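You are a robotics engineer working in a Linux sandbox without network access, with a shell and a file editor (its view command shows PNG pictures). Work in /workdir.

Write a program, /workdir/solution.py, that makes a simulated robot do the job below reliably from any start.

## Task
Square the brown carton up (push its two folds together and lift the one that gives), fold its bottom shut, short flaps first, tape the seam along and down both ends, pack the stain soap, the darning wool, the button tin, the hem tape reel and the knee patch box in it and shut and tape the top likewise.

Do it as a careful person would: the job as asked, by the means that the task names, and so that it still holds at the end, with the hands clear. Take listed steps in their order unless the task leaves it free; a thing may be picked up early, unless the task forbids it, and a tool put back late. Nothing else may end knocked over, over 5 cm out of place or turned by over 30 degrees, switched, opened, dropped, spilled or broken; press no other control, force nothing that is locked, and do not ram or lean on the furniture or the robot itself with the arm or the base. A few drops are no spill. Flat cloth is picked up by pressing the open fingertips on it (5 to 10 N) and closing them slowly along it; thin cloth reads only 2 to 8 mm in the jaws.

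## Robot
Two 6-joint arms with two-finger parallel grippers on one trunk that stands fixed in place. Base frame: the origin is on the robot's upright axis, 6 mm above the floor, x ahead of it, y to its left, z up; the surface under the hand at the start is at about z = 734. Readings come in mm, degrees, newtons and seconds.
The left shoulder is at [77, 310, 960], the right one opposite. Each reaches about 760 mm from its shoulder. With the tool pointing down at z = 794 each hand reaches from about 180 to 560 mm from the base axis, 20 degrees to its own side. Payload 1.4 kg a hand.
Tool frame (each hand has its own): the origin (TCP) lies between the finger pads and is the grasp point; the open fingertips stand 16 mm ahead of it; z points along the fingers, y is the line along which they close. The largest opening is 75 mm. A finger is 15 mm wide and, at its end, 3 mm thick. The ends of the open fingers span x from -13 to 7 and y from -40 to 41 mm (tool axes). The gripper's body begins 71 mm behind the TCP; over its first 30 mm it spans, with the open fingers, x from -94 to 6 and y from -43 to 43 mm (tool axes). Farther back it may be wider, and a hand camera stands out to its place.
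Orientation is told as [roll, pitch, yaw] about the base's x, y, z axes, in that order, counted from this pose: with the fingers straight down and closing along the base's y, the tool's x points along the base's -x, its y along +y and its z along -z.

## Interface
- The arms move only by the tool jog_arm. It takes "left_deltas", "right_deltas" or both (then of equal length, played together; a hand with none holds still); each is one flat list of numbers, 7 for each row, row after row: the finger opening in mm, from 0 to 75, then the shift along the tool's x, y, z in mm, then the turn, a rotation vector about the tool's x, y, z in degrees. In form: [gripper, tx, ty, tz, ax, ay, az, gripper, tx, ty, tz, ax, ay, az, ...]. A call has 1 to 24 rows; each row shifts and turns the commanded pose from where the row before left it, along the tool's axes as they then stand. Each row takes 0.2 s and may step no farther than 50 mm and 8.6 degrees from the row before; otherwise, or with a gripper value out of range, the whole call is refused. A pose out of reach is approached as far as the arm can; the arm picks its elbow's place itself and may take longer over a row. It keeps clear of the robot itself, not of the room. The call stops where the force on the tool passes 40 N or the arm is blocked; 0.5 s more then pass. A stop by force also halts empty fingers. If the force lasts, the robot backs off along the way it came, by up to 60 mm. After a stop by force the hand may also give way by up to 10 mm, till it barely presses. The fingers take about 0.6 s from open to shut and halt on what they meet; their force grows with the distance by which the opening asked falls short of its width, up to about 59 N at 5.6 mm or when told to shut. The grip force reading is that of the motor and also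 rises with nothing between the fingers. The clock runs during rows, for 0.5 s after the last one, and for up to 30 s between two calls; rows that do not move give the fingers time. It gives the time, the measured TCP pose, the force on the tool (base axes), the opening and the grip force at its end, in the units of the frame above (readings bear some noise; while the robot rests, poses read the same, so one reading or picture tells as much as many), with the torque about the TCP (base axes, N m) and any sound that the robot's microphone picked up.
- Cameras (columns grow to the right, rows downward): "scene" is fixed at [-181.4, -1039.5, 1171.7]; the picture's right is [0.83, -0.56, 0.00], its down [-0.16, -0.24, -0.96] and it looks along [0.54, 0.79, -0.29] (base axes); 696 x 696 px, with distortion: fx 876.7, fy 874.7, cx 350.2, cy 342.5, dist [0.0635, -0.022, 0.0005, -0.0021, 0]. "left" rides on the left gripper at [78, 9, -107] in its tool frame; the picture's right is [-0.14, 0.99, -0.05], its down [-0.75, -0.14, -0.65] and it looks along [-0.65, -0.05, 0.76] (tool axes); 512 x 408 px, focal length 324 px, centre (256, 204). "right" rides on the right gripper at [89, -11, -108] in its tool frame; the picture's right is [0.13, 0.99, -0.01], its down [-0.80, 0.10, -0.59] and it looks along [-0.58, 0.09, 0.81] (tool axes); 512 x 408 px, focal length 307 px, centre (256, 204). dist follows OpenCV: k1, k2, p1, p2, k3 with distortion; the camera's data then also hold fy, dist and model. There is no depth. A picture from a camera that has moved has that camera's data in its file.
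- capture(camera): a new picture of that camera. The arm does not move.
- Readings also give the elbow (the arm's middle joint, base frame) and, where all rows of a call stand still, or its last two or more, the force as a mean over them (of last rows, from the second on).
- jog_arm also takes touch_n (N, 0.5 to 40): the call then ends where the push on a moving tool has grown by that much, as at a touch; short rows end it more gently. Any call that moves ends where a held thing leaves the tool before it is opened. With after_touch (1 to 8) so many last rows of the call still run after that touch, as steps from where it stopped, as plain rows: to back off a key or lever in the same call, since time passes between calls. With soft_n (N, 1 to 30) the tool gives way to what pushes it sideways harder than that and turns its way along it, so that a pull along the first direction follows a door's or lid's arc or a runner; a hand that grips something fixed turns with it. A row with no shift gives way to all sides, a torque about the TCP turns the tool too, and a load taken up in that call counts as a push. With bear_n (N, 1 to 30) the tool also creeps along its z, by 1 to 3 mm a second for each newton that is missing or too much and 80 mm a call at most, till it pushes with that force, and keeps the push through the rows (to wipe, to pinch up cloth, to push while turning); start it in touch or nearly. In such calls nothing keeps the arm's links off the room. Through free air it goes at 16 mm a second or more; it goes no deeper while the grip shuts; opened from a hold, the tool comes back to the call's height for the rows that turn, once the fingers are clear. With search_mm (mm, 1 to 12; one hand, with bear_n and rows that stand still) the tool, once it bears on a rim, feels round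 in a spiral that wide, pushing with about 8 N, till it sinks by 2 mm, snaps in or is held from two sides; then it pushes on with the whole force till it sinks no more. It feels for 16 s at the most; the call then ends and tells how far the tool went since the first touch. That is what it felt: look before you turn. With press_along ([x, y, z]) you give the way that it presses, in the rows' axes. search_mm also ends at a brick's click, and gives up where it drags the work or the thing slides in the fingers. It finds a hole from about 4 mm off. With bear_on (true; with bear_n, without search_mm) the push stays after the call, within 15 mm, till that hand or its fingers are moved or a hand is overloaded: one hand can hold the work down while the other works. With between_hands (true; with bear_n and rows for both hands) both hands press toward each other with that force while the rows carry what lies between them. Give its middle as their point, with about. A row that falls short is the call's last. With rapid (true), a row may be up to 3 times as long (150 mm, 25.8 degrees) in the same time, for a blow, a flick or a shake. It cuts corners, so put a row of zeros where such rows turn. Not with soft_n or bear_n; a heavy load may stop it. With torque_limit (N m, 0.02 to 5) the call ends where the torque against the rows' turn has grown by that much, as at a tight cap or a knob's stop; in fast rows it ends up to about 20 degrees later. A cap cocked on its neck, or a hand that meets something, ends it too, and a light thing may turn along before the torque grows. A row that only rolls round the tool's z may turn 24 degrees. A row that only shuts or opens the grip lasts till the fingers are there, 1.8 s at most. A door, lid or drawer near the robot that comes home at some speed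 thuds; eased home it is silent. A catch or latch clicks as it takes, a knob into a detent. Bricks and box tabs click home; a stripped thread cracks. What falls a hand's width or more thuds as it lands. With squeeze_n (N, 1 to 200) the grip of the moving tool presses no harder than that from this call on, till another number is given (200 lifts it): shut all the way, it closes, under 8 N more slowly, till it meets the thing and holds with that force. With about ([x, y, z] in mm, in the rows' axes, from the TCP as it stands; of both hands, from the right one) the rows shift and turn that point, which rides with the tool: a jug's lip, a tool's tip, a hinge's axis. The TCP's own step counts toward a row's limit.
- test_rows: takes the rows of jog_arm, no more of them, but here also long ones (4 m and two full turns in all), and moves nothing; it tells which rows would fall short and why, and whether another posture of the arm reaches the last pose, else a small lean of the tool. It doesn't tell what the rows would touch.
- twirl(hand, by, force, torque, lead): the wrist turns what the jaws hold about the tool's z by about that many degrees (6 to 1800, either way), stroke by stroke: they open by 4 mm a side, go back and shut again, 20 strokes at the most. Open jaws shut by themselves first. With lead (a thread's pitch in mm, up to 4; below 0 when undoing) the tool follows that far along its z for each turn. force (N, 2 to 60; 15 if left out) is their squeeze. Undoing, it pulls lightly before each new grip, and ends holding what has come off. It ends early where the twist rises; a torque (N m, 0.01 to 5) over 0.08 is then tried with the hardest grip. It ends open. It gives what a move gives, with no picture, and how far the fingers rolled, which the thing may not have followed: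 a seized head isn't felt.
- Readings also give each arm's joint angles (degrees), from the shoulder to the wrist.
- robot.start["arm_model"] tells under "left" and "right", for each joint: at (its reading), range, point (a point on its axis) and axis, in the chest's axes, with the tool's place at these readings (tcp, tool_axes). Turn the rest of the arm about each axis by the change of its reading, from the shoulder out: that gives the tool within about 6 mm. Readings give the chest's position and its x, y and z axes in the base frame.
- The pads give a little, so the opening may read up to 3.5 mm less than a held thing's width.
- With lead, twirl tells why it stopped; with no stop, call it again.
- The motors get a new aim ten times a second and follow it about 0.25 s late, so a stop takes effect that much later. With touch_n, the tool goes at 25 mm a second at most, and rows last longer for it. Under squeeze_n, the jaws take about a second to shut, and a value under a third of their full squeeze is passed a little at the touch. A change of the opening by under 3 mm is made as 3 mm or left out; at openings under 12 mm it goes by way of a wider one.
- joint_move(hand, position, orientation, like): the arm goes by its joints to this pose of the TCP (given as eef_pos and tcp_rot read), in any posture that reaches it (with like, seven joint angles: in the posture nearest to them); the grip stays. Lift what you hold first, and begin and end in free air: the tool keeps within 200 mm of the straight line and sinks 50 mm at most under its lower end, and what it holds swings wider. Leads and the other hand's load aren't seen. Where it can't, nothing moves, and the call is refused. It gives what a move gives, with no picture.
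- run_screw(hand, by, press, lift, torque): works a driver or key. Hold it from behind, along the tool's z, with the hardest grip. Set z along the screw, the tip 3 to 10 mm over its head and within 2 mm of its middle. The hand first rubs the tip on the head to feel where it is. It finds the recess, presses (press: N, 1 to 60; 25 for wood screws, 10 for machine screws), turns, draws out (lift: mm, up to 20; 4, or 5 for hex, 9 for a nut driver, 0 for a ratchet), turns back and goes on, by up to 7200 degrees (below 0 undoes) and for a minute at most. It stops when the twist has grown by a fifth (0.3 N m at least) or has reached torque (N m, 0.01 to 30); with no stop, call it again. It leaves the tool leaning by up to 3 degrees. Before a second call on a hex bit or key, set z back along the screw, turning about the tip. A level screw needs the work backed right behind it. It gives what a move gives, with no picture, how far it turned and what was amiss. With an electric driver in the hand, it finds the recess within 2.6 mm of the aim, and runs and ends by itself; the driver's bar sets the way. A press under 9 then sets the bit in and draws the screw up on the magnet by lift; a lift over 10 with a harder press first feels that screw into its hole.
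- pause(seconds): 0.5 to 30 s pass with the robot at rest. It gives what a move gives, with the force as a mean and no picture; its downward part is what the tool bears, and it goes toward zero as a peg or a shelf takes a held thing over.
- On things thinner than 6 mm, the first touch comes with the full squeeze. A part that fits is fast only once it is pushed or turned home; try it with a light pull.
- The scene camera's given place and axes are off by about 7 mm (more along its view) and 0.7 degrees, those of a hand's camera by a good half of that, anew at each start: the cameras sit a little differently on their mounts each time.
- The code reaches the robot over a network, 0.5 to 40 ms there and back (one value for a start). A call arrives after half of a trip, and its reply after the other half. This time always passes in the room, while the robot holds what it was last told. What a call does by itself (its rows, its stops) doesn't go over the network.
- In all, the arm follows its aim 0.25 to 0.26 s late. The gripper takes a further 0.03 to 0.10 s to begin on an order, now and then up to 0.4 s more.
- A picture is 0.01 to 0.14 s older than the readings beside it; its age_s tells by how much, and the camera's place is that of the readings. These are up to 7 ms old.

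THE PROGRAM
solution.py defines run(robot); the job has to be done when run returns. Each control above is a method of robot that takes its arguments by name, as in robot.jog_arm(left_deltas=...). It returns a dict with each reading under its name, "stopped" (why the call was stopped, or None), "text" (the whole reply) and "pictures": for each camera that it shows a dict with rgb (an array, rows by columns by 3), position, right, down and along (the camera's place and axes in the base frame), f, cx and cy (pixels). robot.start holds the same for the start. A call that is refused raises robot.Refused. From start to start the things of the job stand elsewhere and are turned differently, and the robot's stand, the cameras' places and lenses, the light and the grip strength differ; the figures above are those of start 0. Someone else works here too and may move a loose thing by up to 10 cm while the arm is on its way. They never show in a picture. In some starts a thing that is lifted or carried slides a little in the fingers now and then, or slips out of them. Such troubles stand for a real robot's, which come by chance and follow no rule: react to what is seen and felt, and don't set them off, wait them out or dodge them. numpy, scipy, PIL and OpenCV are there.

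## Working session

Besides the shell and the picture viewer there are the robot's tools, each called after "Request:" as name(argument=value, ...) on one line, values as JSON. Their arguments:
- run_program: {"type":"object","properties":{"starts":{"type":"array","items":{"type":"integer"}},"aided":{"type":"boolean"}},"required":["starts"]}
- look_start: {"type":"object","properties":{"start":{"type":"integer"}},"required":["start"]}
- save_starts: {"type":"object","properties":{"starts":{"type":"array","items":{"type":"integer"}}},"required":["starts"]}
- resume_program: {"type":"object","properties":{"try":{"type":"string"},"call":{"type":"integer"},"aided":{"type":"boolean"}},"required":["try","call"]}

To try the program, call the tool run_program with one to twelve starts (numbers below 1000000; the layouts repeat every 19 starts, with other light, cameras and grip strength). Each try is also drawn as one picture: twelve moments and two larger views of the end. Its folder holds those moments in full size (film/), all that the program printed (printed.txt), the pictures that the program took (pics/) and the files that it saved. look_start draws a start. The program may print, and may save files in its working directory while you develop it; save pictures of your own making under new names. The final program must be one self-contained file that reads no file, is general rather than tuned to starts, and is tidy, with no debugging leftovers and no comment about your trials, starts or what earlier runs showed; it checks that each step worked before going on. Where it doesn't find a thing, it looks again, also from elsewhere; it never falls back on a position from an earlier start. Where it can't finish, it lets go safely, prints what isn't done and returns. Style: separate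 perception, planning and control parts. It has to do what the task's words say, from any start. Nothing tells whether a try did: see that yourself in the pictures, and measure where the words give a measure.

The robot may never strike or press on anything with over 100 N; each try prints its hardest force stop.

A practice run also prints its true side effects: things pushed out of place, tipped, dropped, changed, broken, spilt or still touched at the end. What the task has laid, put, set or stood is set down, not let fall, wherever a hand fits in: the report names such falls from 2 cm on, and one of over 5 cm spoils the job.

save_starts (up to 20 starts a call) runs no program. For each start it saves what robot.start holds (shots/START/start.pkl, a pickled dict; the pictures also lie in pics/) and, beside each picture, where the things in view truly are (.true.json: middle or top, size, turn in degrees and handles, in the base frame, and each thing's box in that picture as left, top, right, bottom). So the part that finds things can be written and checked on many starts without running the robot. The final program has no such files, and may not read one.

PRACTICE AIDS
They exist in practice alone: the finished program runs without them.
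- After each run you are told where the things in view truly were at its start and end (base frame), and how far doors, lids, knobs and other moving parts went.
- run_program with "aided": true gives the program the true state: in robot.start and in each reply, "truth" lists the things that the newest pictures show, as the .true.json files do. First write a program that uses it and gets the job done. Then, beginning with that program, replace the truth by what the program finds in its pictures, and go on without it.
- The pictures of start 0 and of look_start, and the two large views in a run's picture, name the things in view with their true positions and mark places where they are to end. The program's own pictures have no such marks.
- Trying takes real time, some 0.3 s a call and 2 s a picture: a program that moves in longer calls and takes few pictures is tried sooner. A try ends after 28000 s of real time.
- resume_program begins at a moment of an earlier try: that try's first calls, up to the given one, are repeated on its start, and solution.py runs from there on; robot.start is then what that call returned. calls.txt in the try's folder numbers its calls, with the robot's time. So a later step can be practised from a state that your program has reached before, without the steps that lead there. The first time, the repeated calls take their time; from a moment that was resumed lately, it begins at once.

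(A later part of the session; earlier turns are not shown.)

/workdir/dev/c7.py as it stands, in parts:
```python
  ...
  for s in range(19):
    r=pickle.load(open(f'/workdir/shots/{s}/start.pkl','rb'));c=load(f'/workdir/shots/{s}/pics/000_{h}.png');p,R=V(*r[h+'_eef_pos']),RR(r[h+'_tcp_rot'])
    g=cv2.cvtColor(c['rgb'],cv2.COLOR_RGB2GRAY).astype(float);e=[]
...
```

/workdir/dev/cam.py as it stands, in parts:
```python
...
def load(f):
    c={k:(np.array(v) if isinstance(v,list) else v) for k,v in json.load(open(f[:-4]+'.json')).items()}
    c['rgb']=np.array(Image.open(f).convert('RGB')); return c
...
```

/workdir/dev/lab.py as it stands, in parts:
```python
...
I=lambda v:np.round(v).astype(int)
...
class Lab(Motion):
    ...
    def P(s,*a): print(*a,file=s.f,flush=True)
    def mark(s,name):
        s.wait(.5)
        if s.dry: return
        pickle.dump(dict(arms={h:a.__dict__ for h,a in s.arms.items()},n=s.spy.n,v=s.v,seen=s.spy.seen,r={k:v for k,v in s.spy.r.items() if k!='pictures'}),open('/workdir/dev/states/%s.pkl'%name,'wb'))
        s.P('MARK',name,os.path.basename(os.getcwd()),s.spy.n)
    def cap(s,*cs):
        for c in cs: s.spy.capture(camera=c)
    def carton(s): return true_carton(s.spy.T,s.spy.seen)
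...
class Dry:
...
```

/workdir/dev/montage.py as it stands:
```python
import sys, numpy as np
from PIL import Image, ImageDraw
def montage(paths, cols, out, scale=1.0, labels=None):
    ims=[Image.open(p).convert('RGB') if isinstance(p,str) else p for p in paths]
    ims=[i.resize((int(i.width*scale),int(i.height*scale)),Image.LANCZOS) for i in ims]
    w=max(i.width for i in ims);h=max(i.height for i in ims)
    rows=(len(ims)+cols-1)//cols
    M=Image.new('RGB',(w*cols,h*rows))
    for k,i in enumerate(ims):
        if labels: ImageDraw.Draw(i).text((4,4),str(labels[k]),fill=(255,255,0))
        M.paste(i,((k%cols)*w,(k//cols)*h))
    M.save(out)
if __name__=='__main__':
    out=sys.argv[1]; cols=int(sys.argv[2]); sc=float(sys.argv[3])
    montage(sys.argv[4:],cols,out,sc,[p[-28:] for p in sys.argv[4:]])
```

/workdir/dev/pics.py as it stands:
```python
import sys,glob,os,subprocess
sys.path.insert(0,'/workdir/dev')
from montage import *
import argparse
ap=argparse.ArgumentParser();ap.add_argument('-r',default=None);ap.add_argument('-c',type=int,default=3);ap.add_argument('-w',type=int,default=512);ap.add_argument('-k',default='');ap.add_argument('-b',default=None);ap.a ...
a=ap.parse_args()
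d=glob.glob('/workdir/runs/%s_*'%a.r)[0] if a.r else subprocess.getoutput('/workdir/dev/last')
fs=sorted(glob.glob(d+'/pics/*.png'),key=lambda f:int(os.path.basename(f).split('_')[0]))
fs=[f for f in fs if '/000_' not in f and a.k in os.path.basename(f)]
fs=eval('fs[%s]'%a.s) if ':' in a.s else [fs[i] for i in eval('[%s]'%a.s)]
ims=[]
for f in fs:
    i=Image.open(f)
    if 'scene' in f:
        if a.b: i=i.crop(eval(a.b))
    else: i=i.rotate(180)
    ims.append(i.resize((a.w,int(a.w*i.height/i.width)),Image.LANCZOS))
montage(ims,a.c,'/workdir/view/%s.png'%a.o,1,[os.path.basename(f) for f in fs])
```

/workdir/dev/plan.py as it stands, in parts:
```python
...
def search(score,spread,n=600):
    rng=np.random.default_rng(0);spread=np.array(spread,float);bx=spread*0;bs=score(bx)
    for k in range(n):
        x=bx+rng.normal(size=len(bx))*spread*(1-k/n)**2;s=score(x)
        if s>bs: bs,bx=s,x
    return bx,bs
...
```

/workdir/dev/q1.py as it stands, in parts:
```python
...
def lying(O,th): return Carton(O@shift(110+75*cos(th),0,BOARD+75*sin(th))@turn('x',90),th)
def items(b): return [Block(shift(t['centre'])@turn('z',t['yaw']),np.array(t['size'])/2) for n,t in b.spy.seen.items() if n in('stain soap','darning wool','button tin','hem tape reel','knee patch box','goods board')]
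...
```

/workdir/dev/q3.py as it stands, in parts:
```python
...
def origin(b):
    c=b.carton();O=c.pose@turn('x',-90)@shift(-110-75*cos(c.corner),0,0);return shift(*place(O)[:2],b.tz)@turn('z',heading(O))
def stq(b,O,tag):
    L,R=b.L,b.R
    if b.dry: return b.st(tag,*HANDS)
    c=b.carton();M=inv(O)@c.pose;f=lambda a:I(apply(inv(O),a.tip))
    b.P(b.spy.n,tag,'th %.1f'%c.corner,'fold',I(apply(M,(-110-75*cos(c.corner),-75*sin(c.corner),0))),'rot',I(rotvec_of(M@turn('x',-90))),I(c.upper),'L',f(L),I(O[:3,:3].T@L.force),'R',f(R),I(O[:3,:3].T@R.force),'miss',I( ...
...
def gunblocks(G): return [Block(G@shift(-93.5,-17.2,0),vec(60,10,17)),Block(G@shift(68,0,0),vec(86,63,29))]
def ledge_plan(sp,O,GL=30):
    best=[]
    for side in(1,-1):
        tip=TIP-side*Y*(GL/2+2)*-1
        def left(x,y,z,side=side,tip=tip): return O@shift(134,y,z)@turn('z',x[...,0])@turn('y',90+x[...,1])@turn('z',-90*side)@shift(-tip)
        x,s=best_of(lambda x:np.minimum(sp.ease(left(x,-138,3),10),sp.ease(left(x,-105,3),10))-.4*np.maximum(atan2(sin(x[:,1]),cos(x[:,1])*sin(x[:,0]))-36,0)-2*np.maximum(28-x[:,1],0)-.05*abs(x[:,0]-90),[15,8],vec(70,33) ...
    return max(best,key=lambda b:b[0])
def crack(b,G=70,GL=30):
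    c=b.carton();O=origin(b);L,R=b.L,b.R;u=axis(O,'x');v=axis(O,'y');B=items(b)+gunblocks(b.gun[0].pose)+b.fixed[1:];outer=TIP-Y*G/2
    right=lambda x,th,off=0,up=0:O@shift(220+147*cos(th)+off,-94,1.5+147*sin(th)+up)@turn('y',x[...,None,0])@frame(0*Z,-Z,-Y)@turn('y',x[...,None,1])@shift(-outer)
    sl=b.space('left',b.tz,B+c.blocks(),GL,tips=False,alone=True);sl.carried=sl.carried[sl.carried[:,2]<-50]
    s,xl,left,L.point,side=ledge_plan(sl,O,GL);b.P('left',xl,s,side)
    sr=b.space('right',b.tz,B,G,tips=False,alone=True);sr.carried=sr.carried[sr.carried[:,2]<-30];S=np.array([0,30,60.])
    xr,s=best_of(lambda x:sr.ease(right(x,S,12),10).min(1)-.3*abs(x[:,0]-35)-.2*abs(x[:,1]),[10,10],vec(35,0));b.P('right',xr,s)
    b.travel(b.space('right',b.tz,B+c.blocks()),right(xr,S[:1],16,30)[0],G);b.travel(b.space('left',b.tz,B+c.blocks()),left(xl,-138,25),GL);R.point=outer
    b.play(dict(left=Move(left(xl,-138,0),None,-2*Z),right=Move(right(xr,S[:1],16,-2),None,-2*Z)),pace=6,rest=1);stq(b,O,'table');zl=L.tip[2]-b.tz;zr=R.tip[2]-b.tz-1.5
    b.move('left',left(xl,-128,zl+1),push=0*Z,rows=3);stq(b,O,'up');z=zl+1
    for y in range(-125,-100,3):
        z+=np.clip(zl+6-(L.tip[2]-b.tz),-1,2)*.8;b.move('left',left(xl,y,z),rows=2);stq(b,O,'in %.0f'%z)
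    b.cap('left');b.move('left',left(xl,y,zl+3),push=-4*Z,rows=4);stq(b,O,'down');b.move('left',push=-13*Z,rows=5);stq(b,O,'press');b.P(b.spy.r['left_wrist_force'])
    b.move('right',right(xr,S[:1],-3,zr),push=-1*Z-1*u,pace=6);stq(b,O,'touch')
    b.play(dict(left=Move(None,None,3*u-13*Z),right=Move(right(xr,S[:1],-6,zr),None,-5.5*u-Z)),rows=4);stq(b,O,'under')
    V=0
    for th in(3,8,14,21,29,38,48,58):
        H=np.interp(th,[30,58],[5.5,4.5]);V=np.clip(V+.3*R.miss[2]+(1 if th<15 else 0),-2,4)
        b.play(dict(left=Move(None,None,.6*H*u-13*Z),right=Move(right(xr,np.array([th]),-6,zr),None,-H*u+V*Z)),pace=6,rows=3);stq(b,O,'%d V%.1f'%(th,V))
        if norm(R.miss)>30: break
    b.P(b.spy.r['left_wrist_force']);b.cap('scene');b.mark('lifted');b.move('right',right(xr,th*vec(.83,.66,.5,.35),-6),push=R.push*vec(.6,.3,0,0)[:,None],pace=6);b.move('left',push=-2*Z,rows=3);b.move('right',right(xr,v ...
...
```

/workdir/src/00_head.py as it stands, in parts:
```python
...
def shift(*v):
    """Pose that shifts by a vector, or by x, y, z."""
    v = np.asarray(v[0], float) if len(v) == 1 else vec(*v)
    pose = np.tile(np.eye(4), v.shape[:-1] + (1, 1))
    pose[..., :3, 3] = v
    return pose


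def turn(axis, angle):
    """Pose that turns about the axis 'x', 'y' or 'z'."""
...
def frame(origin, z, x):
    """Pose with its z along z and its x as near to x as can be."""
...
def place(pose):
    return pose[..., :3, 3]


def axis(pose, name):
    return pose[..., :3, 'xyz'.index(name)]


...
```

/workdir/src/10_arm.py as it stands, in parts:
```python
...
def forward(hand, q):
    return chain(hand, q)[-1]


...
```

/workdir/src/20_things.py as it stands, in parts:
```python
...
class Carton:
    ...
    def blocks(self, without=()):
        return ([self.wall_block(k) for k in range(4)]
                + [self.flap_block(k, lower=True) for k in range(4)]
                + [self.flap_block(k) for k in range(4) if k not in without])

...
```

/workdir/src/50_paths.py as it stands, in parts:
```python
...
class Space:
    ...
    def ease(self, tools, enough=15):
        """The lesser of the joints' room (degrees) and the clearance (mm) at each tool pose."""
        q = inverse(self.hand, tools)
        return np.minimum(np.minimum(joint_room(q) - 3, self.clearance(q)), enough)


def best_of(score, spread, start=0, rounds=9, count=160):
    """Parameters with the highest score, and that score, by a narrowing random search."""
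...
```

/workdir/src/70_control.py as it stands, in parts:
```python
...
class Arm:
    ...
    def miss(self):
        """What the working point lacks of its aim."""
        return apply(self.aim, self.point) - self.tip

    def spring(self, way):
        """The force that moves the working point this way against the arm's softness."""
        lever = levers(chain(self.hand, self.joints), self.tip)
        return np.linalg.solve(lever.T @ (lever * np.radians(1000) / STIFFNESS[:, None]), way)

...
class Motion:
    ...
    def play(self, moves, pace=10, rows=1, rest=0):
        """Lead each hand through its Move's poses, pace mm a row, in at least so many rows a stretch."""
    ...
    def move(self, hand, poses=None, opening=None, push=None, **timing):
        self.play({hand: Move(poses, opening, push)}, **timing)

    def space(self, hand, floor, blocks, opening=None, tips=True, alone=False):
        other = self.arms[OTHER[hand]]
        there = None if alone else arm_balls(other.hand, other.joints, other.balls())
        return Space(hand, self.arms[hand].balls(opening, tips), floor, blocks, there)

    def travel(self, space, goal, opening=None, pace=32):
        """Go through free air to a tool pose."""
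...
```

View /workdir/view/a.png

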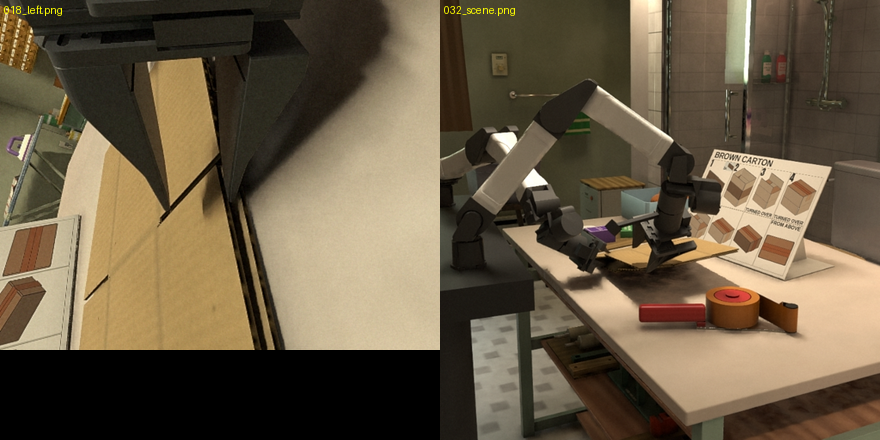

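```bash
cd /workdir; python3 - <<'E'
s=open('dev/q3.py').read()
s=s.replace("def crack(b,G=70,GL=30)","def crack(b,G=70,GL=0)")
s=s.replace("s,xl,left,L.point,side=ledge_plan(sl,O,GL);b.P('left',xl,s,side)","L.point=vec(-1,-3,16);xl=vec(12,42);left=lambda x,y,z:O@shift(134,y,z)@turn('z',x[0])@turn('y',90+x[1])@turn('z',90)@shift(-L.point);b.P(sl.ease(left(xl,-138,0)),axis(left(xl,0,0),'x'),axis(left(xl,0,0),'y'))")
s=s.replace("range(-125,-100,3)","range(-128,-107,4)").replace("zl+6-(L.tip[2]-b.tz),-1,2)","zl+8-(L.tip[2]-b.tz),-3,3)").replace("left(xl,-128,zl+1),push=0*Z,rows=3);stq(b,O,'up');z=zl+1","left(xl,-132,zl+6),push=0*Z,rows=3);stq(b,O,'up');z=zl+6")
s=s.replace("for th in(3,8,14,21,29,38,48,58)","for th in(3,8,14,21,29,38,47)").replace("off,-94,","off,-96,")
open('dev/q3.py','w').write(s)
E
python3 dev/lab.py q3 7 2>&1| cut -c1-150 | sed -n '1,4p;$p'
```

```text
11.174021183932084 [ 1.   0.2 -0. ] [ 0.2 -0.6  0.7]
right [35.  0.] 10.0
4 table L [ 359 -152  748] q [-56  48  24 -28 -15 104] R [ 410 -399  748] q [-24  54  -9  62  31 -31]
5 up L [ 365 -152  733] q [-55  51  23 -30 -15 104] R [ 410 -399  748] q [-24  54  -9  62  31 -31]
23 rest L [ 347 -152  778] q [-57  41  27 -24 -14 103] R [ 410 -413  762] q [-26  53 -13  67  31 -33]
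```

Request:
run_program(starts=[7], aided=true)

```text
start 7: the program ran to its end; ended at 46 s after 30 calls; force stops 0; side effects: none; picture: runs/047_start7/film.png
truly, at the start (base frame, mm): brown carton middle [497.0, -123.0, 749.0], turned -88.0 degrees; stain soap middle [374.0, 167.0, 768.0], turned 13.0 degrees; brown carton inside top [452.0, -125.0, 826.0], turned -88.0 degrees; darning wool middle [472.0, 114.0, 774.0], turned 96.0 degrees; button tin middle [396.0, 86.0, 767.0], turned 166.0 degrees; hem tape reel middle [459.0, 180.0, 768.0], turned -138.0 degrees; knee patch box middle [573.0, 154.0, 765.0], turned 73.0 degrees; brown carton left bottom flap middle [411.0, -91.0, 756.0], turned to 0.0 degrees (shut 90.0, open 0.0); brown carton front bottom flap middle [408.0, -126.0, 749.0], turned to 0.0 degrees (shut 90.0, open 0.0); brown carton left wall middle [495.0, -88.0, 756.0], turned to 2.0 degrees (shut 90.0, open 0.0); brown carton back bottom flap middle [413.0, -276.0, 759.0], turned to 0.0 degrees (shut 90.0, open 0.0); brown carton right bottom flap middle [418.0, -311.0, 752.0], turned to -0.0 degrees (shut 90.0, open 0.0); brown carton back wall middle [502.0, -273.0, 759.0], turned to 178.0 degrees (shut 90.0, open 0.0); brown carton left top flap middle [580.0, -85.0, 756.0], turned to 0.0 degrees (shut 90.0, open 0.0); brown carton front top flap middle [585.0, -120.0, 749.0], turned to 0.0 degrees (shut 90.0, open 0.0); brown carton right wall middle [503.0, -308.0, 752.0], turned to 2.0 degrees (shut 90.0, open 0.0)
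truly, at the end (base frame, mm): brown carton inside top [474.0, -117.0, 826.0], turned -96.0 degrees; darning wool middle [472.0, 114.0, 774.0], turned 96.0 degrees; button tin middle [396.0, 86.0, 767.0], turned 166.0 degrees; hem tape reel middle [459.0, 180.0, 768.0], turned -138.0 degrees; knee patch box middle [573.0, 154.0, 765.0], turned 73.0 degrees; brown carton front bottom flap middle [430.0, -113.0, 749.0], turned to -0.0 degrees (shut 90.0, open 0.0); brown carton left bottom flap middle [438.0, -75.0, 773.0], turned to -0.2 degrees (shut 90.0, open 0.0); brown carton right bottom flap middle [416.0, -295.0, 770.0], turned to 1.1 degrees (shut 90.0, open 0.0); brown carton back bottom flap middle [416.0, -257.0, 794.0], turned to -0.7 degrees (shut 90.0, open 0.0); brown carton right wall middle [501.0, -304.0, 770.0], turned to 15.5 degrees (shut 90.0, open 0.0); brown carton back wall middle [504.0, -265.0, 793.0], turned to 164.5 degrees (shut 90.0, open 0.0); brown carton left wall middle [522.0, -83.0, 773.0], turned to 15.5 degrees (shut 90.0, open 0.0); red tape gun middle [508.0, -522.0, 777.0], turned -21.0 degrees; brown carton right top flap middle [585.0, -312.0, 770.0], turned to -0.0 degrees (shut 90.0, open 0.0); brown carton back top flap middle [593.0, -274.0, 793.0], turned to 0.0 degrees (shut 90.0, open 0.0); brown carton left top flap middle [607.0, -92.0, 773.0], turned to 0.0 degrees (shut 90.0, open 0.0)
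truly, parts that move: brown carton left bottom flap turns from 90 (shut) to 0 (open) degrees: 0 at the start, -0.2 to 0.4 on the way, -0.2 at the end; brown carton front bottom flap turns from 90 (shut) to 0 (open) degrees: 0 at the start, 0 to 0.7 on the way, -0 at the end; brown carton left wall turns from 90 (shut) to 0 (open) degrees: 2 at the start, 2 to 48.9 on the way, 15.5 at the end; brown carton back bottom flap turns from 90 (shut) to 0 (open) degrees: 0 at the start, -0.7 to 0 on the way, -0.7 at the end; brown carton right bottom flap turns from 90 (shut) to 0 (open) degrees: -0 at the start, -0.1 to 3.2 on the way, 1.1 at the end; brown carton back wall turns from 90 (shut) to 0 (open) degrees: 178 at the start, 131.1 to 178 on the way, 164.5 at the end; brown carton left top flap turns from 90 (shut) to 0 (open) degrees: 0 at the start, 0 to 0 on the way, 0 at the end; brown carton front top flap turns from 90 (shut) to 0 (open) degrees: 0 at the start, 0 to 0 on the way, 0 at the end
```

```bash
cd /workdir; cat $(dev/last)/log.txt | sed 's/R \[38.*//'; python3 dev/pics.py -c 2 -w 440
```

```text
11.174021183932084 [ 1.   0.2 -0. ] [ 0.2 -0.6  0.7]
right [35.  0.] 10.0
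4 table th 2.0 fold [0 0 3] rot [0 0 0] [0 0 0 0] L [ 125 -141   -6] [ 4  2 -6] 
5 up th 2.0 fold [0 0 3] rot [0 0 0] [0 0 0 0] L [ 132 -134   -2] [ 1  1 -1] 
6 in 3 th 2.0 fold [0 0 3] rot [0 0 0] [0 0 0 0] L [ 134 -130    2] [-1  0  0] 
7 in 3 th 2.0 fold [0 9 3] rot [ 0  0 -2] [0 0 0 0] L [ 135 -125    4] [0 0 0] 
8 in 2 th 2.0 fold [ 0 14  3] rot [ 0  0 -3] [0 0 0 0] L [ 136 -123    3] [-1  0  1] 
9 in 2 th 2.0 fold [ 1 20  3] rot [ 0  0 -4] [0 0 0 0] L [ 135 -120    3] [0 1 0] 
10 in 1 th 2.0 fold [ 1 28  3] rot [ 0  0 -5] [0 0 0 0] L [ 135 -115    3] [0 1 0] 
11 in 1 th 2.0 fold [ 2 35  3] rot [ 0  0 -7] [0 0 0 0] L [ 136 -110    3] [-1  0  1] 
13 down th 2.0 fold [ 2 35  3] rot [ 0  0 -7] [0 0 0 0] L [ 134 -111   -3] [ 1  1 -4] 
14 press th 2.0 fold [ 2 35  3] rot [ 0  0 -7] [0 0 0 0] L [ 135 -111   -3] [  0   0 -13] 
[-3.8, 4.2, 16.3]
15 touch th 2.0 fold [ 2 35  3] rot [ 0  0 -7] [0 0 0 0] L [ 134 -111   -3] [  0   0 -13] R [369 -97  -3] [-2  0 -3] miss [-5  1  0]
16 under th 2.0 fold [ 2 35  3] rot [ 0  0 -7] [0 0 0 0] L [ 138 -112   -3] [  1   0 -11] R [354 -97  -4] [-4  0  0] miss [7 1 0]
17 3 V1.1 th 2.6 fold [ 1 35  3] rot [ 0  0 -7] [0 0 0 0] L [ 141 -112   -3] [  0  -1 -10] R [353 -98  -2] [-4  0  3] miss [8 2 6]
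18 8 V3.9 th 10.4 fold [ 0 36  3] rot [ 0  0 -7] [1 0 0 0] L [ 141 -113   -3] [  0  -1 -11] R [ 349 -100   18] [-4  0  2] miss [11  4 -2]
19 14 V4.0 th 17.6 fold [ 0 37  3] rot [ 0  0 -8] [1 0 0 0] L [ 141 -113   -3] [  0  -1 -11] R [ 344 -100   37] [-4  0  1] miss [13  4 -5]
20 21 V2.5 th 24.0 fold [ 0 36  4] rot [ 0  0 -8] [1 0 0 0] L [ 141 -113   -3] [  0  -1 -11] R [339 -99  53] [-4  0  1] miss [13  3 -4]
21 29 V1.4 th 29.9 fold [ 0 36  4] rot [ 0  0 -7] [2 0 0 0] L [ 141 -113   -3] [  0  -1 -11] R [332 -98  66] [-4 -1  0] miss [11  2  2]
22 38 V1.9 th 40.5 fold [ 0 36  4] rot [ 0  0 -8] [2 0 0 0] L [ 142 -113   -3] [  0  -1 -11] R [317 -96  89] [-3 -1  1] miss [13  0 -2]
23 47 V1.2 th 48.7 fold [ 0 36  5] rot [ 1  0 -8] [3 0 0 1] L [ 142 -112   -2] [  0   0 -12] R [301 -96 105] [-3 -1  1] miss [13  0 -1]
[-1.7, 0.6, 12.8]
MARK lifted 047_start7 25
29 rest th 15.5 fold [ 0 36  3] rot [ 0  0 -8] [ 1 -1  0  0] L [ 132 -150   23] [-4 -3  5] 
MARK cracked 047_start7 30
```

View /workdir/view/a.png

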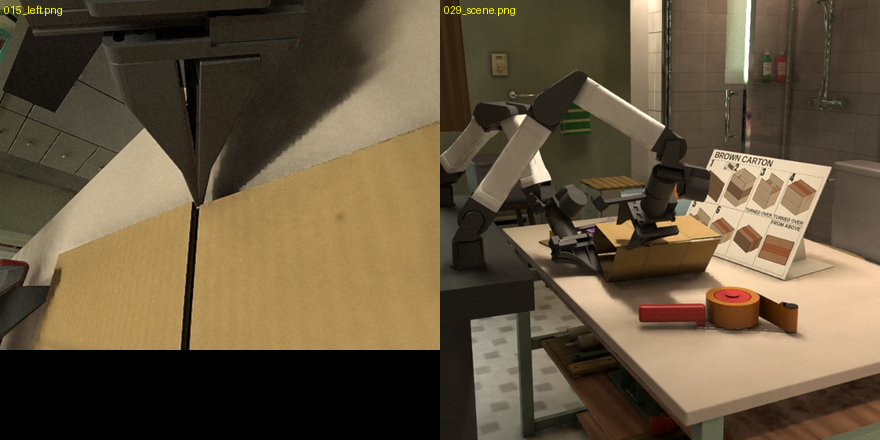

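```bash
cd /workdir; cat > dev/q4.py <<'E'
from q3 import *
def square(b,slide=60,G=45,lam=20):
    c=b.carton();O=origin(b);L,R=b.L,b.R;u=axis(O,'x');B=items(b)+gunblocks(b.gun[0].pose)+b.fixed[1:];t0=c.corner
    at=lambda th:O@shift(np.interp(th,[35,80],[0,slide]),0,0);down=frame(0*Z,-Z,-Y);inner=TIP+Y*(G/2+1.5)
    def left(x,th,off=0,up=0): th=np.asarray(th,float);return at(th)@shift(-3-off,0,1+up)@turn('y',-np.interp(th,[45,100],[12,50]))@down@turn('y',x[...,None,0])@shift(-TIP)
    def right(x,th,off=0,up=0): th=np.asarray(th,float);return at(th)@shift(220+150*cos(th)+off-(G+1.5)/cos(lam)+np.interp(th,[0,100,135],[0,3,12]),0,7+150*sin(th)+up)@turn('y',lam)@down@turn('y',x[...,None,0])@shift(-inner)
    S=np.array([t0,40,70,90,108]);sl=b.space('left',b.tz,B,0,tips=False,alone=True);sl.carried=sl.carried[sl.carried[:,2]<-30]
    xl,s=best_of(lambda x:sl.ease(left(x,S)).min(1)-.1*abs(x[:,0]),[20]);b.P('left',xl,s)
    sr=b.space('right',b.tz,B,G,tips=False,alone=True);xr,s=best_of(lambda x:sr.ease(right(x,np.r_[S,135])).min(1)-.1*abs(x[:,0]),[20]);b.P('right',xr,s)
    b.travel(b.space('right',b.tz,B+c.blocks()),right(xr,[t0],15,30)[0],G);b.travel(b.space('left',b.tz,B+c.blocks()),left(xl,[t0],15,30)[0],0);R.point=inner
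    def go(th,FL,FR,off=0,**k): b.play(dict(left=Move(left(xl,[th],off),None,FL),right=Move(right(xr,[th],off),None,FR)),**{'pace':6,'rows':3,**k});stq(b,O,'%.0f H%.0f V%.0f'%(th,-FR@u,-FR[2]))
    go(t0,-4*Z,-.5*Z,15);go(t0,2*u-4*Z,-2*u-.7*Z);bl=br=0*Z
    for th in(t0+6,t0+13,38,48,59,71,84,96,108):
        rho=150*sin(th)/(205+150*cos(th));T=min((th-t0)*.25,np.interp(th,[25,100],[2.6,4.2]));H=T/(sin(th)-rho*cos(th))
        go(th,H*(1-.3*rho)*u-4*Z+bl-u*(br@u),-H*(u+rho*Z)+br);bl=bl+.5*L.spring(L.miss)*(1-Z);br=br+.5*R.spring(R.miss)
    b.cap('scene');T=R.push@(Z*cos(th)-u*sin(th));V=T/(.2*sin(th)-cos(th));go(th,0*Z,-V*(Z+.2*u))
    b.move('left',L.aim@shift(0,0,-60),push=0*Z);b.travel(b.space('left',b.tz,B+lying(at(th),th).blocks()),forward('left',vec(-15,-25,10,70,0,0)));stq(b,O,'left gone')
    for th in(116,124,132,137):
        V=T/(.2*sin(th)-cos(th));b.move('right',right(xr,[th]),push=-V*(Z+.2*u),pace=6,rows=3);stq(b,O,'%.0f V%.0f'%(th,V));T+=.1*R.miss@(Z*cos(th)-u*sin(th))
    b.cap('scene');b.mark('over');A=np.array([125,115,105,95,85,75]);b.move('right',right(xr,A),push=-(Z+.25*u)*V*vec(.85,.7,.5,.2,0,0)[:,None],pace=6);b.move('right',right(xr,[75],10,30));stq(b,O,'back');R.point=TIP;b.cap('scene');b.mark('open2')
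def run(robot):
    b=Lab(robot,'cracked');square(b)
E
python3 dev/lab.py q4 cracked 2>&1| cut -c1-150 | sed -n '1,4p;13p;$p'; dev/use q4
```

```text
left [-13.9] 13.607195167474217
right [-4.4] 14.55721521057449
34 16 H0 V0 L [531   6 749] q [-29  68 -41  45  -5 -25] R [ 497 -341  795] q [-16  53 -20  56  20  -9]
35 16 H2 V1 L [529  -9 749] q [-30  70 -46  48  -5 -27] R [ 498 -326  795] q [-14  52 -18  54  20  -7]
44 108 H-0 V3 L [524 -69 749] q [-26  67 -21   6 -38 -40] R [ 511 -200  898] q [  1  44 -28  66  19   9]
57 back L [ 297  236 1089] q [-15 -25  10  70   0   0] R [ 502 -286  930] q [ -9  45 -37  78  20  -2]
```

Request:
resume_program(try="047_start7", call=30, aided=true)

```text
start 7: the program ran to its end; ended at 98 s after 29 calls; force stops 0; side effects: none; picture: runs/048_start7/film.png
truly, at the start (base frame, mm): brown carton middle [497.0, -123.0, 749.0], turned -88.0 degrees; stain soap middle [374.0, 167.0, 768.0], turned 13.0 degrees; brown carton inside top [452.0, -125.0, 826.0], turned -88.0 degrees; darning wool middle [472.0, 114.0, 774.0], turned 96.0 degrees; button tin middle [396.0, 86.0, 767.0], turned 166.0 degrees; hem tape reel middle [459.0, 180.0, 768.0], turned -138.0 degrees; knee patch box middle [573.0, 154.0, 765.0], turned 73.0 degrees; brown carton left bottom flap middle [411.0, -91.0, 756.0], turned to 0.0 degrees (shut 90.0, open 0.0); brown carton front bottom flap middle [408.0, -126.0, 749.0], turned to 0.0 degrees (shut 90.0, open 0.0); brown carton left wall middle [495.0, -88.0, 756.0], turned to 2.0 degrees (shut 90.0, open 0.0); brown carton back bottom flap middle [413.0, -276.0, 759.0], turned to 0.0 degrees (shut 90.0, open 0.0); brown carton right bottom flap middle [418.0, -311.0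, 752.0], turned to -0.0 degrees (shut 90.0, open 0.0); brown carton back wall middle [502.0, -273.0, 759.0], turned to 178.0 degrees (shut 90.0, open 0.0); brown carton left top flap middle [580.0, -85.0, 756.0], turned to 0.0 degrees (shut 90.0, open 0.0); brown carton front top flap middle [585.0, -120.0, 749.0], turned to 0.0 degrees (shut 90.0, open 0.0); brown carton right wall middle [503.0, -308.0, 752.0], turned to 2.0 degrees (shut 90.0, open 0.0)
truly, at the end (base frame, mm): brown carton middle [516.0, -169.0, 749.0], turned -96.0 degrees; stain soap middle [374.0, 167.0, 768.0], turned 13.0 degrees; darning wool middle [472.0, 114.0, 774.0], turned 96.0 degrees; button tin middle [396.0, 86.0, 767.0], turned 166.0 degrees; hem tape reel middle [459.0, 180.0, 768.0], turned -138.0 degrees; knee patch box middle [573.0, 154.0, 765.0], turned 73.0 degrees; brown carton right wall middle [503.0, -292.0, 825.0], turned to 81.2 degrees (shut 90.0, open 0.0); brown carton back wall middle [514.0, -192.0, 901.0], turned to 98.8 degrees (shut 90.0, open 0.0); brown carton right bottom flap middle [419.0, -282.0, 825.0], turned to 1.0 degrees (shut 90.0, open 0.0); brown carton back bottom flap middle [426.0, -182.0, 902.0], turned to -0.6 degrees (shut 90.0, open 0.0); brown carton right top flap middle [587.0, -301.0, 825.0], turned to -0.0 degrees (shut 90.0, open 0.0); brown carton back top flap middle [602.0, -202.0, 901.0], turned to 0.0 degrees (shut 90.0, open 0.0); brown carton front bottom flap middle [428.0, -160.0, 750.0], turned to 1.2 degrees (shut 90.0, open 0.0); brown carton front top flap middle [605.0, -179.0, 750.0], turned to 0.5 degrees (shut 90.0, open 0.0); brown carton left wall middle [528.0, -70.0, 826.0], turned to 81.2 degrees (shut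 90.0, open 0.0); brown carton left bottom flap middle [443.0, -60.0, 826.0], turned to -0.2 degrees (shut 90.0, open 0.0)
truly, parts that move: brown carton left bottom flap turns from 90 (shut) to 0 (open) degrees: 0 at the start, -0.2 to 0.4 on the way, -0.2 at the end; brown carton front bottom flap turns from 90 (shut) to 0 (open) degrees: 0 at the start, 0 to 1.9 on the way, 1.2 at the end; brown carton left wall turns from 90 (shut) to 0 (open) degrees: 2 at the start, 2 to 132.8 on the way, 81.2 at the end; brown carton back bottom flap turns from 90 (shut) to 0 (open) degrees: 0 at the start, -0.7 to 0 on the way, -0.6 at the end; brown carton right bottom flap turns from 90 (shut) to 0 (open) degrees: -0 at the start, -0.1 to 3.2 on the way, 1 at the end; brown carton back wall turns from 90 (shut) to 0 (open) degrees: 178 at the start, 47.2 to 178 on the way, 98.8 at the end; brown carton left top flap turns from 90 (shut) to 0 (open) degrees: 0 at the start, 0 to 0 on the way, 0 at the end; brown carton front top flap turns from 90 (shut) to 0 (open) degrees: 0 at the start, 0 to 0.5 on the way, 0.5 at the end
```

```bash
cd /workdir; cat $(dev/last)/log.txt | sed -E 's/\[[-0-9 ]*\] L/L/'; python3 dev/pics.py -c 3 -w 400 -b 0,200,480,560
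```

```text
left [-13.9] 13.614175744910145
right [-4.4] 14.55721521057449
34 16 H0 V0 th 15.5 fold [0 0 3] rot [0 0 0] L [-21 -10  -4] [ 0  1 -3] R [330   0  48] [0 0 0] miss [ 1  0 -1]
35 16 H2 V1 th 15.0 fold [-10   3   4] rot [ 0  0 -1] L [-13  -9  -5] [ 3  1 -3] R [311  -4  43] [-1  0  1] miss [4 4 4]
36 22 H7 V1 th 19.0 fold [-11   3   4] rot [ 0  0 -1] L [-11 -10  -5] [ 7  1 -3] R [306  -4  53] [-5  0  1] miss [5 4 9]
37 28 H8 V0 th 29.7 fold [-11   4   4] rot [ 0  0 -1] L [-10 -10  -4] [ 9  1 -3] R [295  -3  76] [-6  0  2] miss [9 3 2]
38 38 H5 V-0 th 38.5 fold [-10   4   4] rot [ 0  0 -1] L [-10 -10  -5] [ 7  2 -4] R [283  -2  95] [-3  0  3] miss [11  2  4]
39 48 H3 V-1 th 40.2 fold [-2  7  4] rot [ 0 -3 -1] L [-3 -6 -4] [ 6  2 -5] R [283  -2 117] [-2  0  1] miss [7 2 1]
40 59 H1 V-1 th 42.7 fold [ 5 14  4] rot [-1 -5 -3] L [ 3  2 -4] [ 7  2 -4] R [281   1 134] [-2  0 -1] miss [ 1 -1  1]
41 71 H1 V-2 th 49.6 fold [22 21  6] rot [ 1 -6 -3] L [19  9 -3] [ 9  2 -4] R [278   1 148] [-3  0 -1] miss [-8 -1  1]
42 84 H1 V-1 th 73.4 fold [44 22  7] rot [ 3 -3 -4] L [42  9 -3] [10  2 -4] R [255  -3 158] [-3  0 -2] miss [-6  3 -2]
43 96 H1 V-0 th 102.8 fold [73  6  9] rot [-3 -2 -2] L [71 -6 -1] [3 0 1] R [219   2 161] [-2  0 -1] miss [-1 -2 -4]
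44 108 H1 V0 th 112.2 fold [70  5  8] rot [-2 -1 -3] L [69 -8 -2] [1 0 1] R [195   0 151] [-3  0 -1] miss [-6  0 -1]
46 108 H1 V3 th 107.1 fold [55 16  7] rot [-2  0 -6] L [52  3 -3] [ 0 -1  1] R [194  -1 150] [-1  0 -2] miss [-5  1  0]
48 left gone th 101.2 fold [40  7  3] rot [ 0  0 -1] L [-224 -256  343] [ 0  1 -1] R [193  -1 149] [-1  0 -1] miss [-4  1  1]
49 116 V2 th 108.4 fold [38  7  3] rot [ 0  0 -1] L [-224 -256  343] [ 0  1 -1] R [176  -1 144] [-1  0 -2] miss [-4  1 -2]
50 124 V2 th 117.4 fold [38  7  3] rot [ 0  0 -1] L [-224 -256  343] [ 0  1 -1] R [157  -1 134] [ 0  0 -2] miss [-1  1 -3]
51 132 V2 th 126.8 fold [38  7  3] rot [ 0  0 -1] L [-224 -256  343] [ 0  1 -1] R [139  -1 122] [ 0  0 -2] miss [ 2  1 -3]
52 137 V2 th 132.7 fold [38  7  3] rot [ 0  0 -1] L [-224 -256  343] [ 0  1 -1] R [130  -1 112] [ 0  0 -2] miss [ 3  1 -3]
MARK over 048_start7 54
57 back th 81.2 fold [48  4  3] rot [ 0  0 -1] L [-224 -256  343] [ 0  1 -1] R [271   0 182] [1 0 2] miss [4 0 0]
MARK open2 048_start7 59
```

View /workdir/view/a.png

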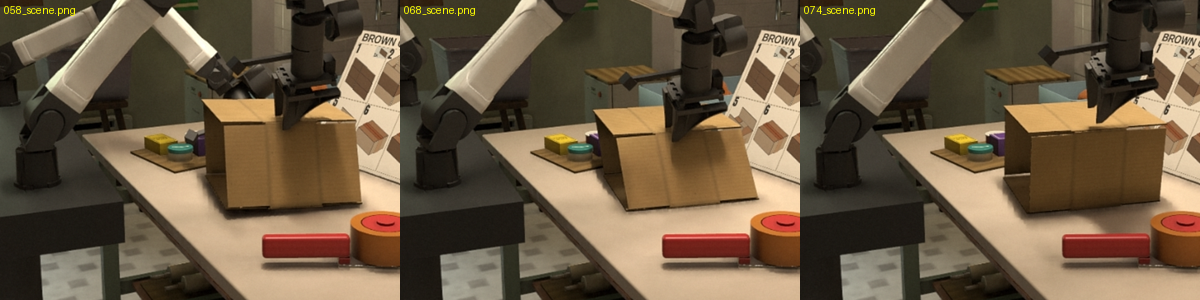

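```bash
cd /workdir
nproc; free -g | head -2; for f in c1 c3 c4 c8 c9; do echo "## $f"; cat dev/$f.py; done; python3 -c "
import numpy as np;print(np.load('dev/cal7.npy').reshape(2,-1).round(2))"
```

```text
2
               total        used        free      shared  buff/cache   available
Mem:               3           0           3           0           0           3
## c1
from plan import *
def run(robot):
    b=Bot(robot);rng=np.random.default_rng(1);M={}
    for h in HANDS:
        p,R=b.pose(h);c=b.r['pictures'][h];M[h]=(R.T@(V(*c['position'])-p),R.T@V(*c['along']))
    def ok(h,q):
        p,R=fk(h,q);P,r=balls(h,p,R,75,True)
        return clear(h,p,R,75,850,[])>10 and P[:,0].max()<620 and p[2]>880 and P[:,1].min()>-600 and P[:,1].max()<520 and P[:,2].max()<1350
    def draw(h):
        while 1:
            q=rng.uniform([-60,-50,-50,-30,-60,-90],[60,50,40,82,60,90]);p,R=fk(h,q);o=p+R@M[h][0];d=R@M[h][1]
            if d[2]>-.3: continue
            t=(750-o[2])/d[2];g=o+t*d
            if t<560 and 400<g[0]<720 and (-200 if h=='left' else -400)<g[1]<180 and ok(h,q): return q
    for k in range(26):
        q0={h:ik(h,*b.aim[h])[0] for h in HANDS}
        while 1:
            q={h:draw(h) for h in HANDS};S=np.linspace(.1,1,10)
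            if all(ok(h,q0[h]+s*(q[h]-q0[h])) for h in HANDS for s in S) and all(apart(*[(*fk(h,q0[h]+s*(q[h]-q0[h])),75) for h in HANDS])>70 for s in S): break
        b.go(**{h:fk(h,q[h]) for h in HANDS},joint=True,n=max(abs(q[h]-q0[h]).sum() for h in HANDS)/10,hold=2)
        b.cap('left','right')
        if k%4==0: b.cap('scene')
    b.save()
## c3
from c2 import *
import time,os
def feats(O):
    S=cv2.SIFT_create(contrastThreshold=.015)
    for h in('left','right'):
        Q=[o for o in O if o['h']==h];G=np.array([cv2.cvtColor(o['c']['rgb'],cv2.COLOR_RGB2GRAY) for o in Q])
        m=cv2.erode((np.percentile(G,70,axis=0)>85).astype(np.uint8),np.ones((9,9)))
        for o,g in zip(Q,G):
            k,d=S.detectAndCompute(g,m);c=o['c'];uv=np.array([p.pt for p in k])+.5-.25
            o['uv']=uv;o['d']=np.sqrt(d/d.sum(1,keepdims=True));r=np.c_[(uv-[c['cx'],c['cy']])/c['f'],np.ones(len(uv))];o['ray']=r/np.linalg.norm(r,axis=1)[:,None]
            o['q']=canon(h,o['r'][h+'_joint angles']);p,R=V(*o['r'][h+'_eef_pos']),RR(o['r'][h+'_tcp_rot'])
            o['M']=(R.T@(c['position']-p),R.T@np.c_[c['right'],c['down'],c['along']]);o['mask']=m
def match(O):
    M=[]
    for i,a in enumerate(O):
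        for j,b in enumerate(O[:i]):
            D=2-2*a['d']@b['d'].T;k=D.argmin(1);s=np.partition(D,1,axis=1);g=np.nonzero((s[:,0]<.6*s[:,1])&(D.argmin(0)[k]==np.arange(len(k))))[0]
            M+=[(i,x,j,k[x]) for x in g]
    return np.array(M)
if __name__=='__main__':
    O=[o for o in views(sys.argv[1]) if o['h']!='scene'];t=time.time();feats(O);M=match(O);print(len(M),[len(o['uv']) for o in O],time.time()-t)
    for o in O: del o['d']
    pickle.dump((O,M),open('/tmp/m%s.pkl'%sys.argv[1],'wb'))
## c4
from c2 import *
O,M=pickle.load(open('/tmp/m%s.pkl'%sys.argv[1],'rb'))
A=np.array([O[i]['ray'][x] for i,x,j,y in M]);B=np.array([O[j]['ray'][y] for i,x,j,y in M]);I,J=M[:,0],M[:,2]
def grav(h,q):
    p,R,P,Ax=fk(h,q,True);ms=[((P[1]+P[2])/2,1.3,1),((P[2]+P[3])/2,.9,2),(P[4],.45,3),(P[4]+40*Ax[5],.4,4),(p+R@V(-30,0,-90),.7,5)]
    return np.array([sum(np.cross(c-P[k],V(0,0,-9.81*m))@Ax[k]/1000 for c,m,j in ms if j>=k) for k in range(6)])
last={}
for o in O:
    h=o['h'];o['g']=grav(h,o['q']);o['lag']=ik(h,*o['cmd'][h])[0]-o['q']
def poses(x):
    X=x.reshape(2,-1);P=[];C=[]
    for o in O:
        y=X[int(o['h']=='right')];q=o['q']+y[:6]
        if len(y)>12: q=q+y[12:18]*o['g']
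        if len(y)>18: q=q+y[18:24]*np.tanh(o['g']/.03)
        if len(y)>24: q=q+y[24:30]*np.tanh(o['lag']/.3)
        p,R=fk(o['h'],q);P.append(p+R@(o['M'][0]+y[6:9]));C.append(R@rv2m(y[9:12])@o['M'][1])
    return np.array(P),np.array(C)
def epi(P,C):
    a=np.einsum('nij,nj->ni',C[I],A);b=np.einsum('nij,nj->ni',C[J],B);t=P[J]-P[I];ta=np.cross(t,a);tb=np.cross(t,b)
    return 320*(ta*b).sum(1)/np.sqrt((ta**2).sum(1)+(tb**2).sum(1))
SD=np.r_[[3]*6,[3]*3,[.4]*3,[.3]*3,[2]*3,[1]*6,[1]*6]
def solve(x,ss):
    sd=np.tile(SD[:len(x)//2],2)
    for s in ss:
        r=epi(*poses(x));w=1/(1+(r/s)**2)**2/s**2*4;Jm=np.array([(epi(*poses(x+1e-4*e))-r)/1e-4 for e in np.eye(len(x))]).T
        H=Jm.T@(Jm*w[:,None])+np.diag(1/sd**2);x=x-np.linalg.solve(H,Jm.T@(w*r)+x/sd**2)
    print('in',[(abs(r)<k).sum() for k in(.25,.5,1,2,4)],len(r));print(x.reshape(2,-1));print(np.sqrt(np.diag(np.linalg.inv(H))).reshape(2,-1)[0]);return x
if __name__=='__main__':
  x=solve(np.zeros(24),[30,20,15,10,7,5,4,3,3,2,2,2])
  for k in range(3): x=solve(np.c_[x.reshape(2,-1),np.zeros((2,6))].ravel(),[4,3,2,2,1.5,1.5,1,1,1])
  np.save('/tmp/x.npy',x)
## c8
import c4
from c4 import *
for o in O:
    h=o['h'];Jc=jac(h,o['q']);Jc[:3]/=1000;o['te']=Jc.T@np.r_[o['r'][h+'_mean force'],o['r'][h+'_moment']];o['tl']=-np.radians(o['lag'])*[80,80,80,10,10,10]
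print(np.std([o['te']-o['tl'] for o in O],0),np.std([o['tl'] for o in O],0),np.mean([o['g'] for o in O],0),np.std([o['g'] for o in O],0))
C0=V(.05,.05,.05,.4,.4,.4);B0=V(.15,.15,.15,.15,.15,.15);W=V(.2,.2,.2,.05,.05,.05)
def model(y,o):
    t=o['g']+o[KEY];q=o['q']+y[:6]+(C0+(y[12:18] if len(y)>12 else 0))*t+(B0+(y[18:24] if len(y)>12 else 0))*np.tanh(t/W);return fk(o['h'],q)
def poses(x):
    X=x.reshape(2,-1);P=[];C=[]
    for o in O:
        y=X[int(o['h']=='right')];p,R=model(y,o);P.append(p+R@(o['M'][0]+y[6:9]));C.append(R@rv2m(y[9:12])@o['M'][1])
    return np.array(P),np.array(C)
c4.poses=poses;c4.SD=np.r_[[1.5]*6,[3]*3,[.3]*3,[.05]*3,[.4]*3,[.1]*6]
for KEY in('te','tl'):
    x0=solve(np.zeros(24),[30,20,15,10,7,5,4,3,3,2,2,2,1,1]);x=solve(np.c_[x0.reshape(2,-1),np.zeros((2,12))].ravel(),[2,1.5,1,1,1])
np.save('/tmp/x8.npy',x)
P,C=poses(x);ims=[]
a=rz(-88)@V(1,0,0);e=np.cross(V(0,0,1),a);c0=V(497,-123,0)
for i in(0,3,5,8,9,13,20,23):
    c=dict(O[i]['c'],position=P[i],right=C[i][:,0],down=C[i][:,1],along=C[i][:,2]);im=cv2.resize(c['rgb'],None,fx=1,fy=1)
    for u,v,z in[(-110,122,754.5),(-110,-122,754.5),(40,126,760),(40,-126,760),(260,126,760),(260,-126,760)]:
        cv2.circle(im,tuple((proj(c,c0+u*a+v*e+V(0,0,z))).astype(int).tolist()),1,(0,0,255),-1)
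    for u,v in[(1,1),(1,-1),(-1,1),(-1,-1)]: cv2.circle(im,tuple((proj(c,V(474,135,754)+rz(-74)@V(95*u,145*v,0))).astype(int).tolist()),1,(255,0,0),-1)
    ims.append(im[:300])
Image.fromarray(np.vstack([np.hstack(ims[:3]),np.hstack(ims[3:6])])).save('/workdir/view/a.png')
## c9
import c4
from c4 import *
for o in O: o['t']=o['g']-np.radians(o['lag'])*[80,80,80,10,10,10]
W=V(.2,.2,.2,.05,.05,.05)
def poses(x,C0=V(0,.03,.02,.35,.25,.3),B0=V(.18,.15,.15,.06,.18,0)):
    X=x.reshape(2,-1);P=[];C=[]
    for o in O:
        y=X[int(o['h']=='right')];p,R=fk(o['h'],o['q']+y[:6]+C0*o['t']+B0*np.tanh(o['t']/W));P.append(p+R@(o['M'][0]+y[6:9]));C.append(R@rv2m(y[9:12])@o['M'][1])
    return np.array(P),np.array(C)
c4.poses=poses;c4.SD=np.r_[[1.5]*6,[3]*3,[.3]*3]
x0=solve(np.zeros(24),[30,20,15,10,7,5,4,3,3,2,2,2,1,1]);np.save('/workdir/dev/cal7.npy',x0)
[[ 0.51  0.4  -0.25 -0.93 -1.6   0.03  5.93  3.19 -0.46 -0.52  0.02  0.02]
 [-0.25 -0.05  0.33 -1.33  0.6  -2.18  4.61 -3.1   0.4  -0.08  0.6  -0.03]]
```

```bash
cd /workdir; cat > /tmp/a.py <<'E'
import sys,re; sys.path.insert(0,'/workdir/dev')
from lab import *
for s in range(0,19,2):
    r=pickle.load(open(f'/workdir/shots/{s}/start.pkl','rb'));o=[]
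    for h in HANDS:
        p=r['pictures'][h];a=Arm(h,r);M=inv(a.read_pose)@frame(np.array(p['position']),np.array(p['along']),np.array(p['right']))
        o+=[I(place(M)),I(100*axis(M,'z')),int(p['f']),[k for k in p if k not in('rgb','position','right','down','along','f','cx','cy','age_s')],I(place(a.pose))]
    print(s,*o)
print({k:v for k,v in p.items() if k!='rgb'}, [repr(x) for x in p['right']])
T=Dry(7).start['truth']
for t in T:
    if 'carton' not in t['name']: print({k:v for k,v in t.items() if k not in('box',)})
E
python3 /tmp/a.py
```

```text
0 [  78    9 -108] [-64  -5  76] 324 [] [269 446 984] [  89  -10 -108] [-58   8  81] 306 [] [ 341 -198  964]
2 [  79   14 -107] [-64  -8  77] 317 [] [280 434 954] [  79   -4 -104] [-55   7  83] 311 [] [ 345 -253  956]
4 [  78   12 -108] [-64  -4  77] 350 [] [329 226 940] [  77   -8 -103] [-62   0  79] 349 [] [ 311 -115  940]
6 [  77    8 -106] [-54  -2  84] 359 [] [345 191 940] [  86   -4 -108] [-65   3  76] 293 [] [ 311 -118  977]
8 [  83    8 -109] [-65  -6  75] 363 [] [239 487 997] [  86   -9 -107] [-64   3  76] 304 [] [266 -50 949]
10 [  80   14 -105] [-67 -11  73] 291 [] [329 518 952] [  83  -12 -108] [-59  11  80] 306 [] [ 292 -162 1010]
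12 [  84    5 -104] [-65  -3  76] 305 [] [258 467 999] [  84  -10 -106] [-56   1  83] 312 [] [ 312 -111  979]
14 [  81    5 -108] [-60  -3  80] 361 [] [324  75 944] [  81   -3 -104] [-67   4  74] 324 [] [ 311 -249  942]
16 [  84   11 -107] [-67   0  74] 295 [] [348 492 952] [  84   -3 -107] [-67   1  74] 351 [] [ 305 -133  949]
18 [  84    6 -107] [-58  -3  82] 319 [] [301 387 950] [  82   -1 -108] [-66   5  75] 312 [] [ 297 -263 1017]
{'position': array([ 214.9, -264.9, 1125.4]), 'right': array([-0.,  1.,  0.]), 'down': array([ 0.7, -0. ,  0.7]), 'along': array([ 0.7,  0.1, -0.7]), 'f': 312.2, 'cx': 256.0, 'cy': 204.0, 'age_s': 0.091} ['np.float64(-0.0368)', 'np.float64(0.9982)', 'np.float64(0.0478)']
{'name': 'stain soap', 'centre': [374.0, 167.0, 768.0], 'size': [45.0, 75.0, 28.0], 'yaw': 13.0, 'tilt': 0, 'foot_top_z': [754.0, 782.0]}
{'name': 'darning wool', 'centre': [472.0, 114.0, 774.0], 'size': [50.0, 80.0, 40.0], 'yaw': 96.0, 'tilt': 0, 'foot_top_z': [754.0, 794.0]}
{'name': 'button tin', 'centre': [396.0, 86.0, 767.0], 'size': [54.0, 54.0, 27.0], 'yaw': 166.0, 'tilt': 0, 'foot_top_z': [754.0, 781.0]}
{'name': 'hem tape reel', 'centre': [459.0, 180.0, 768.0], 'size': [50.0, 48.0, 28.0], 'yaw': -138.0, 'tilt': 0, 'foot_top_z': [754.0, 782.0]}
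{'name': 'knee patch box', 'centre': [573.0, 154.0, 765.0], 'size': [70.0, 45.0, 22.0], 'yaw': 73.0, 'tilt': 0, 'foot_top_z': [754.0, 776.0]}
```

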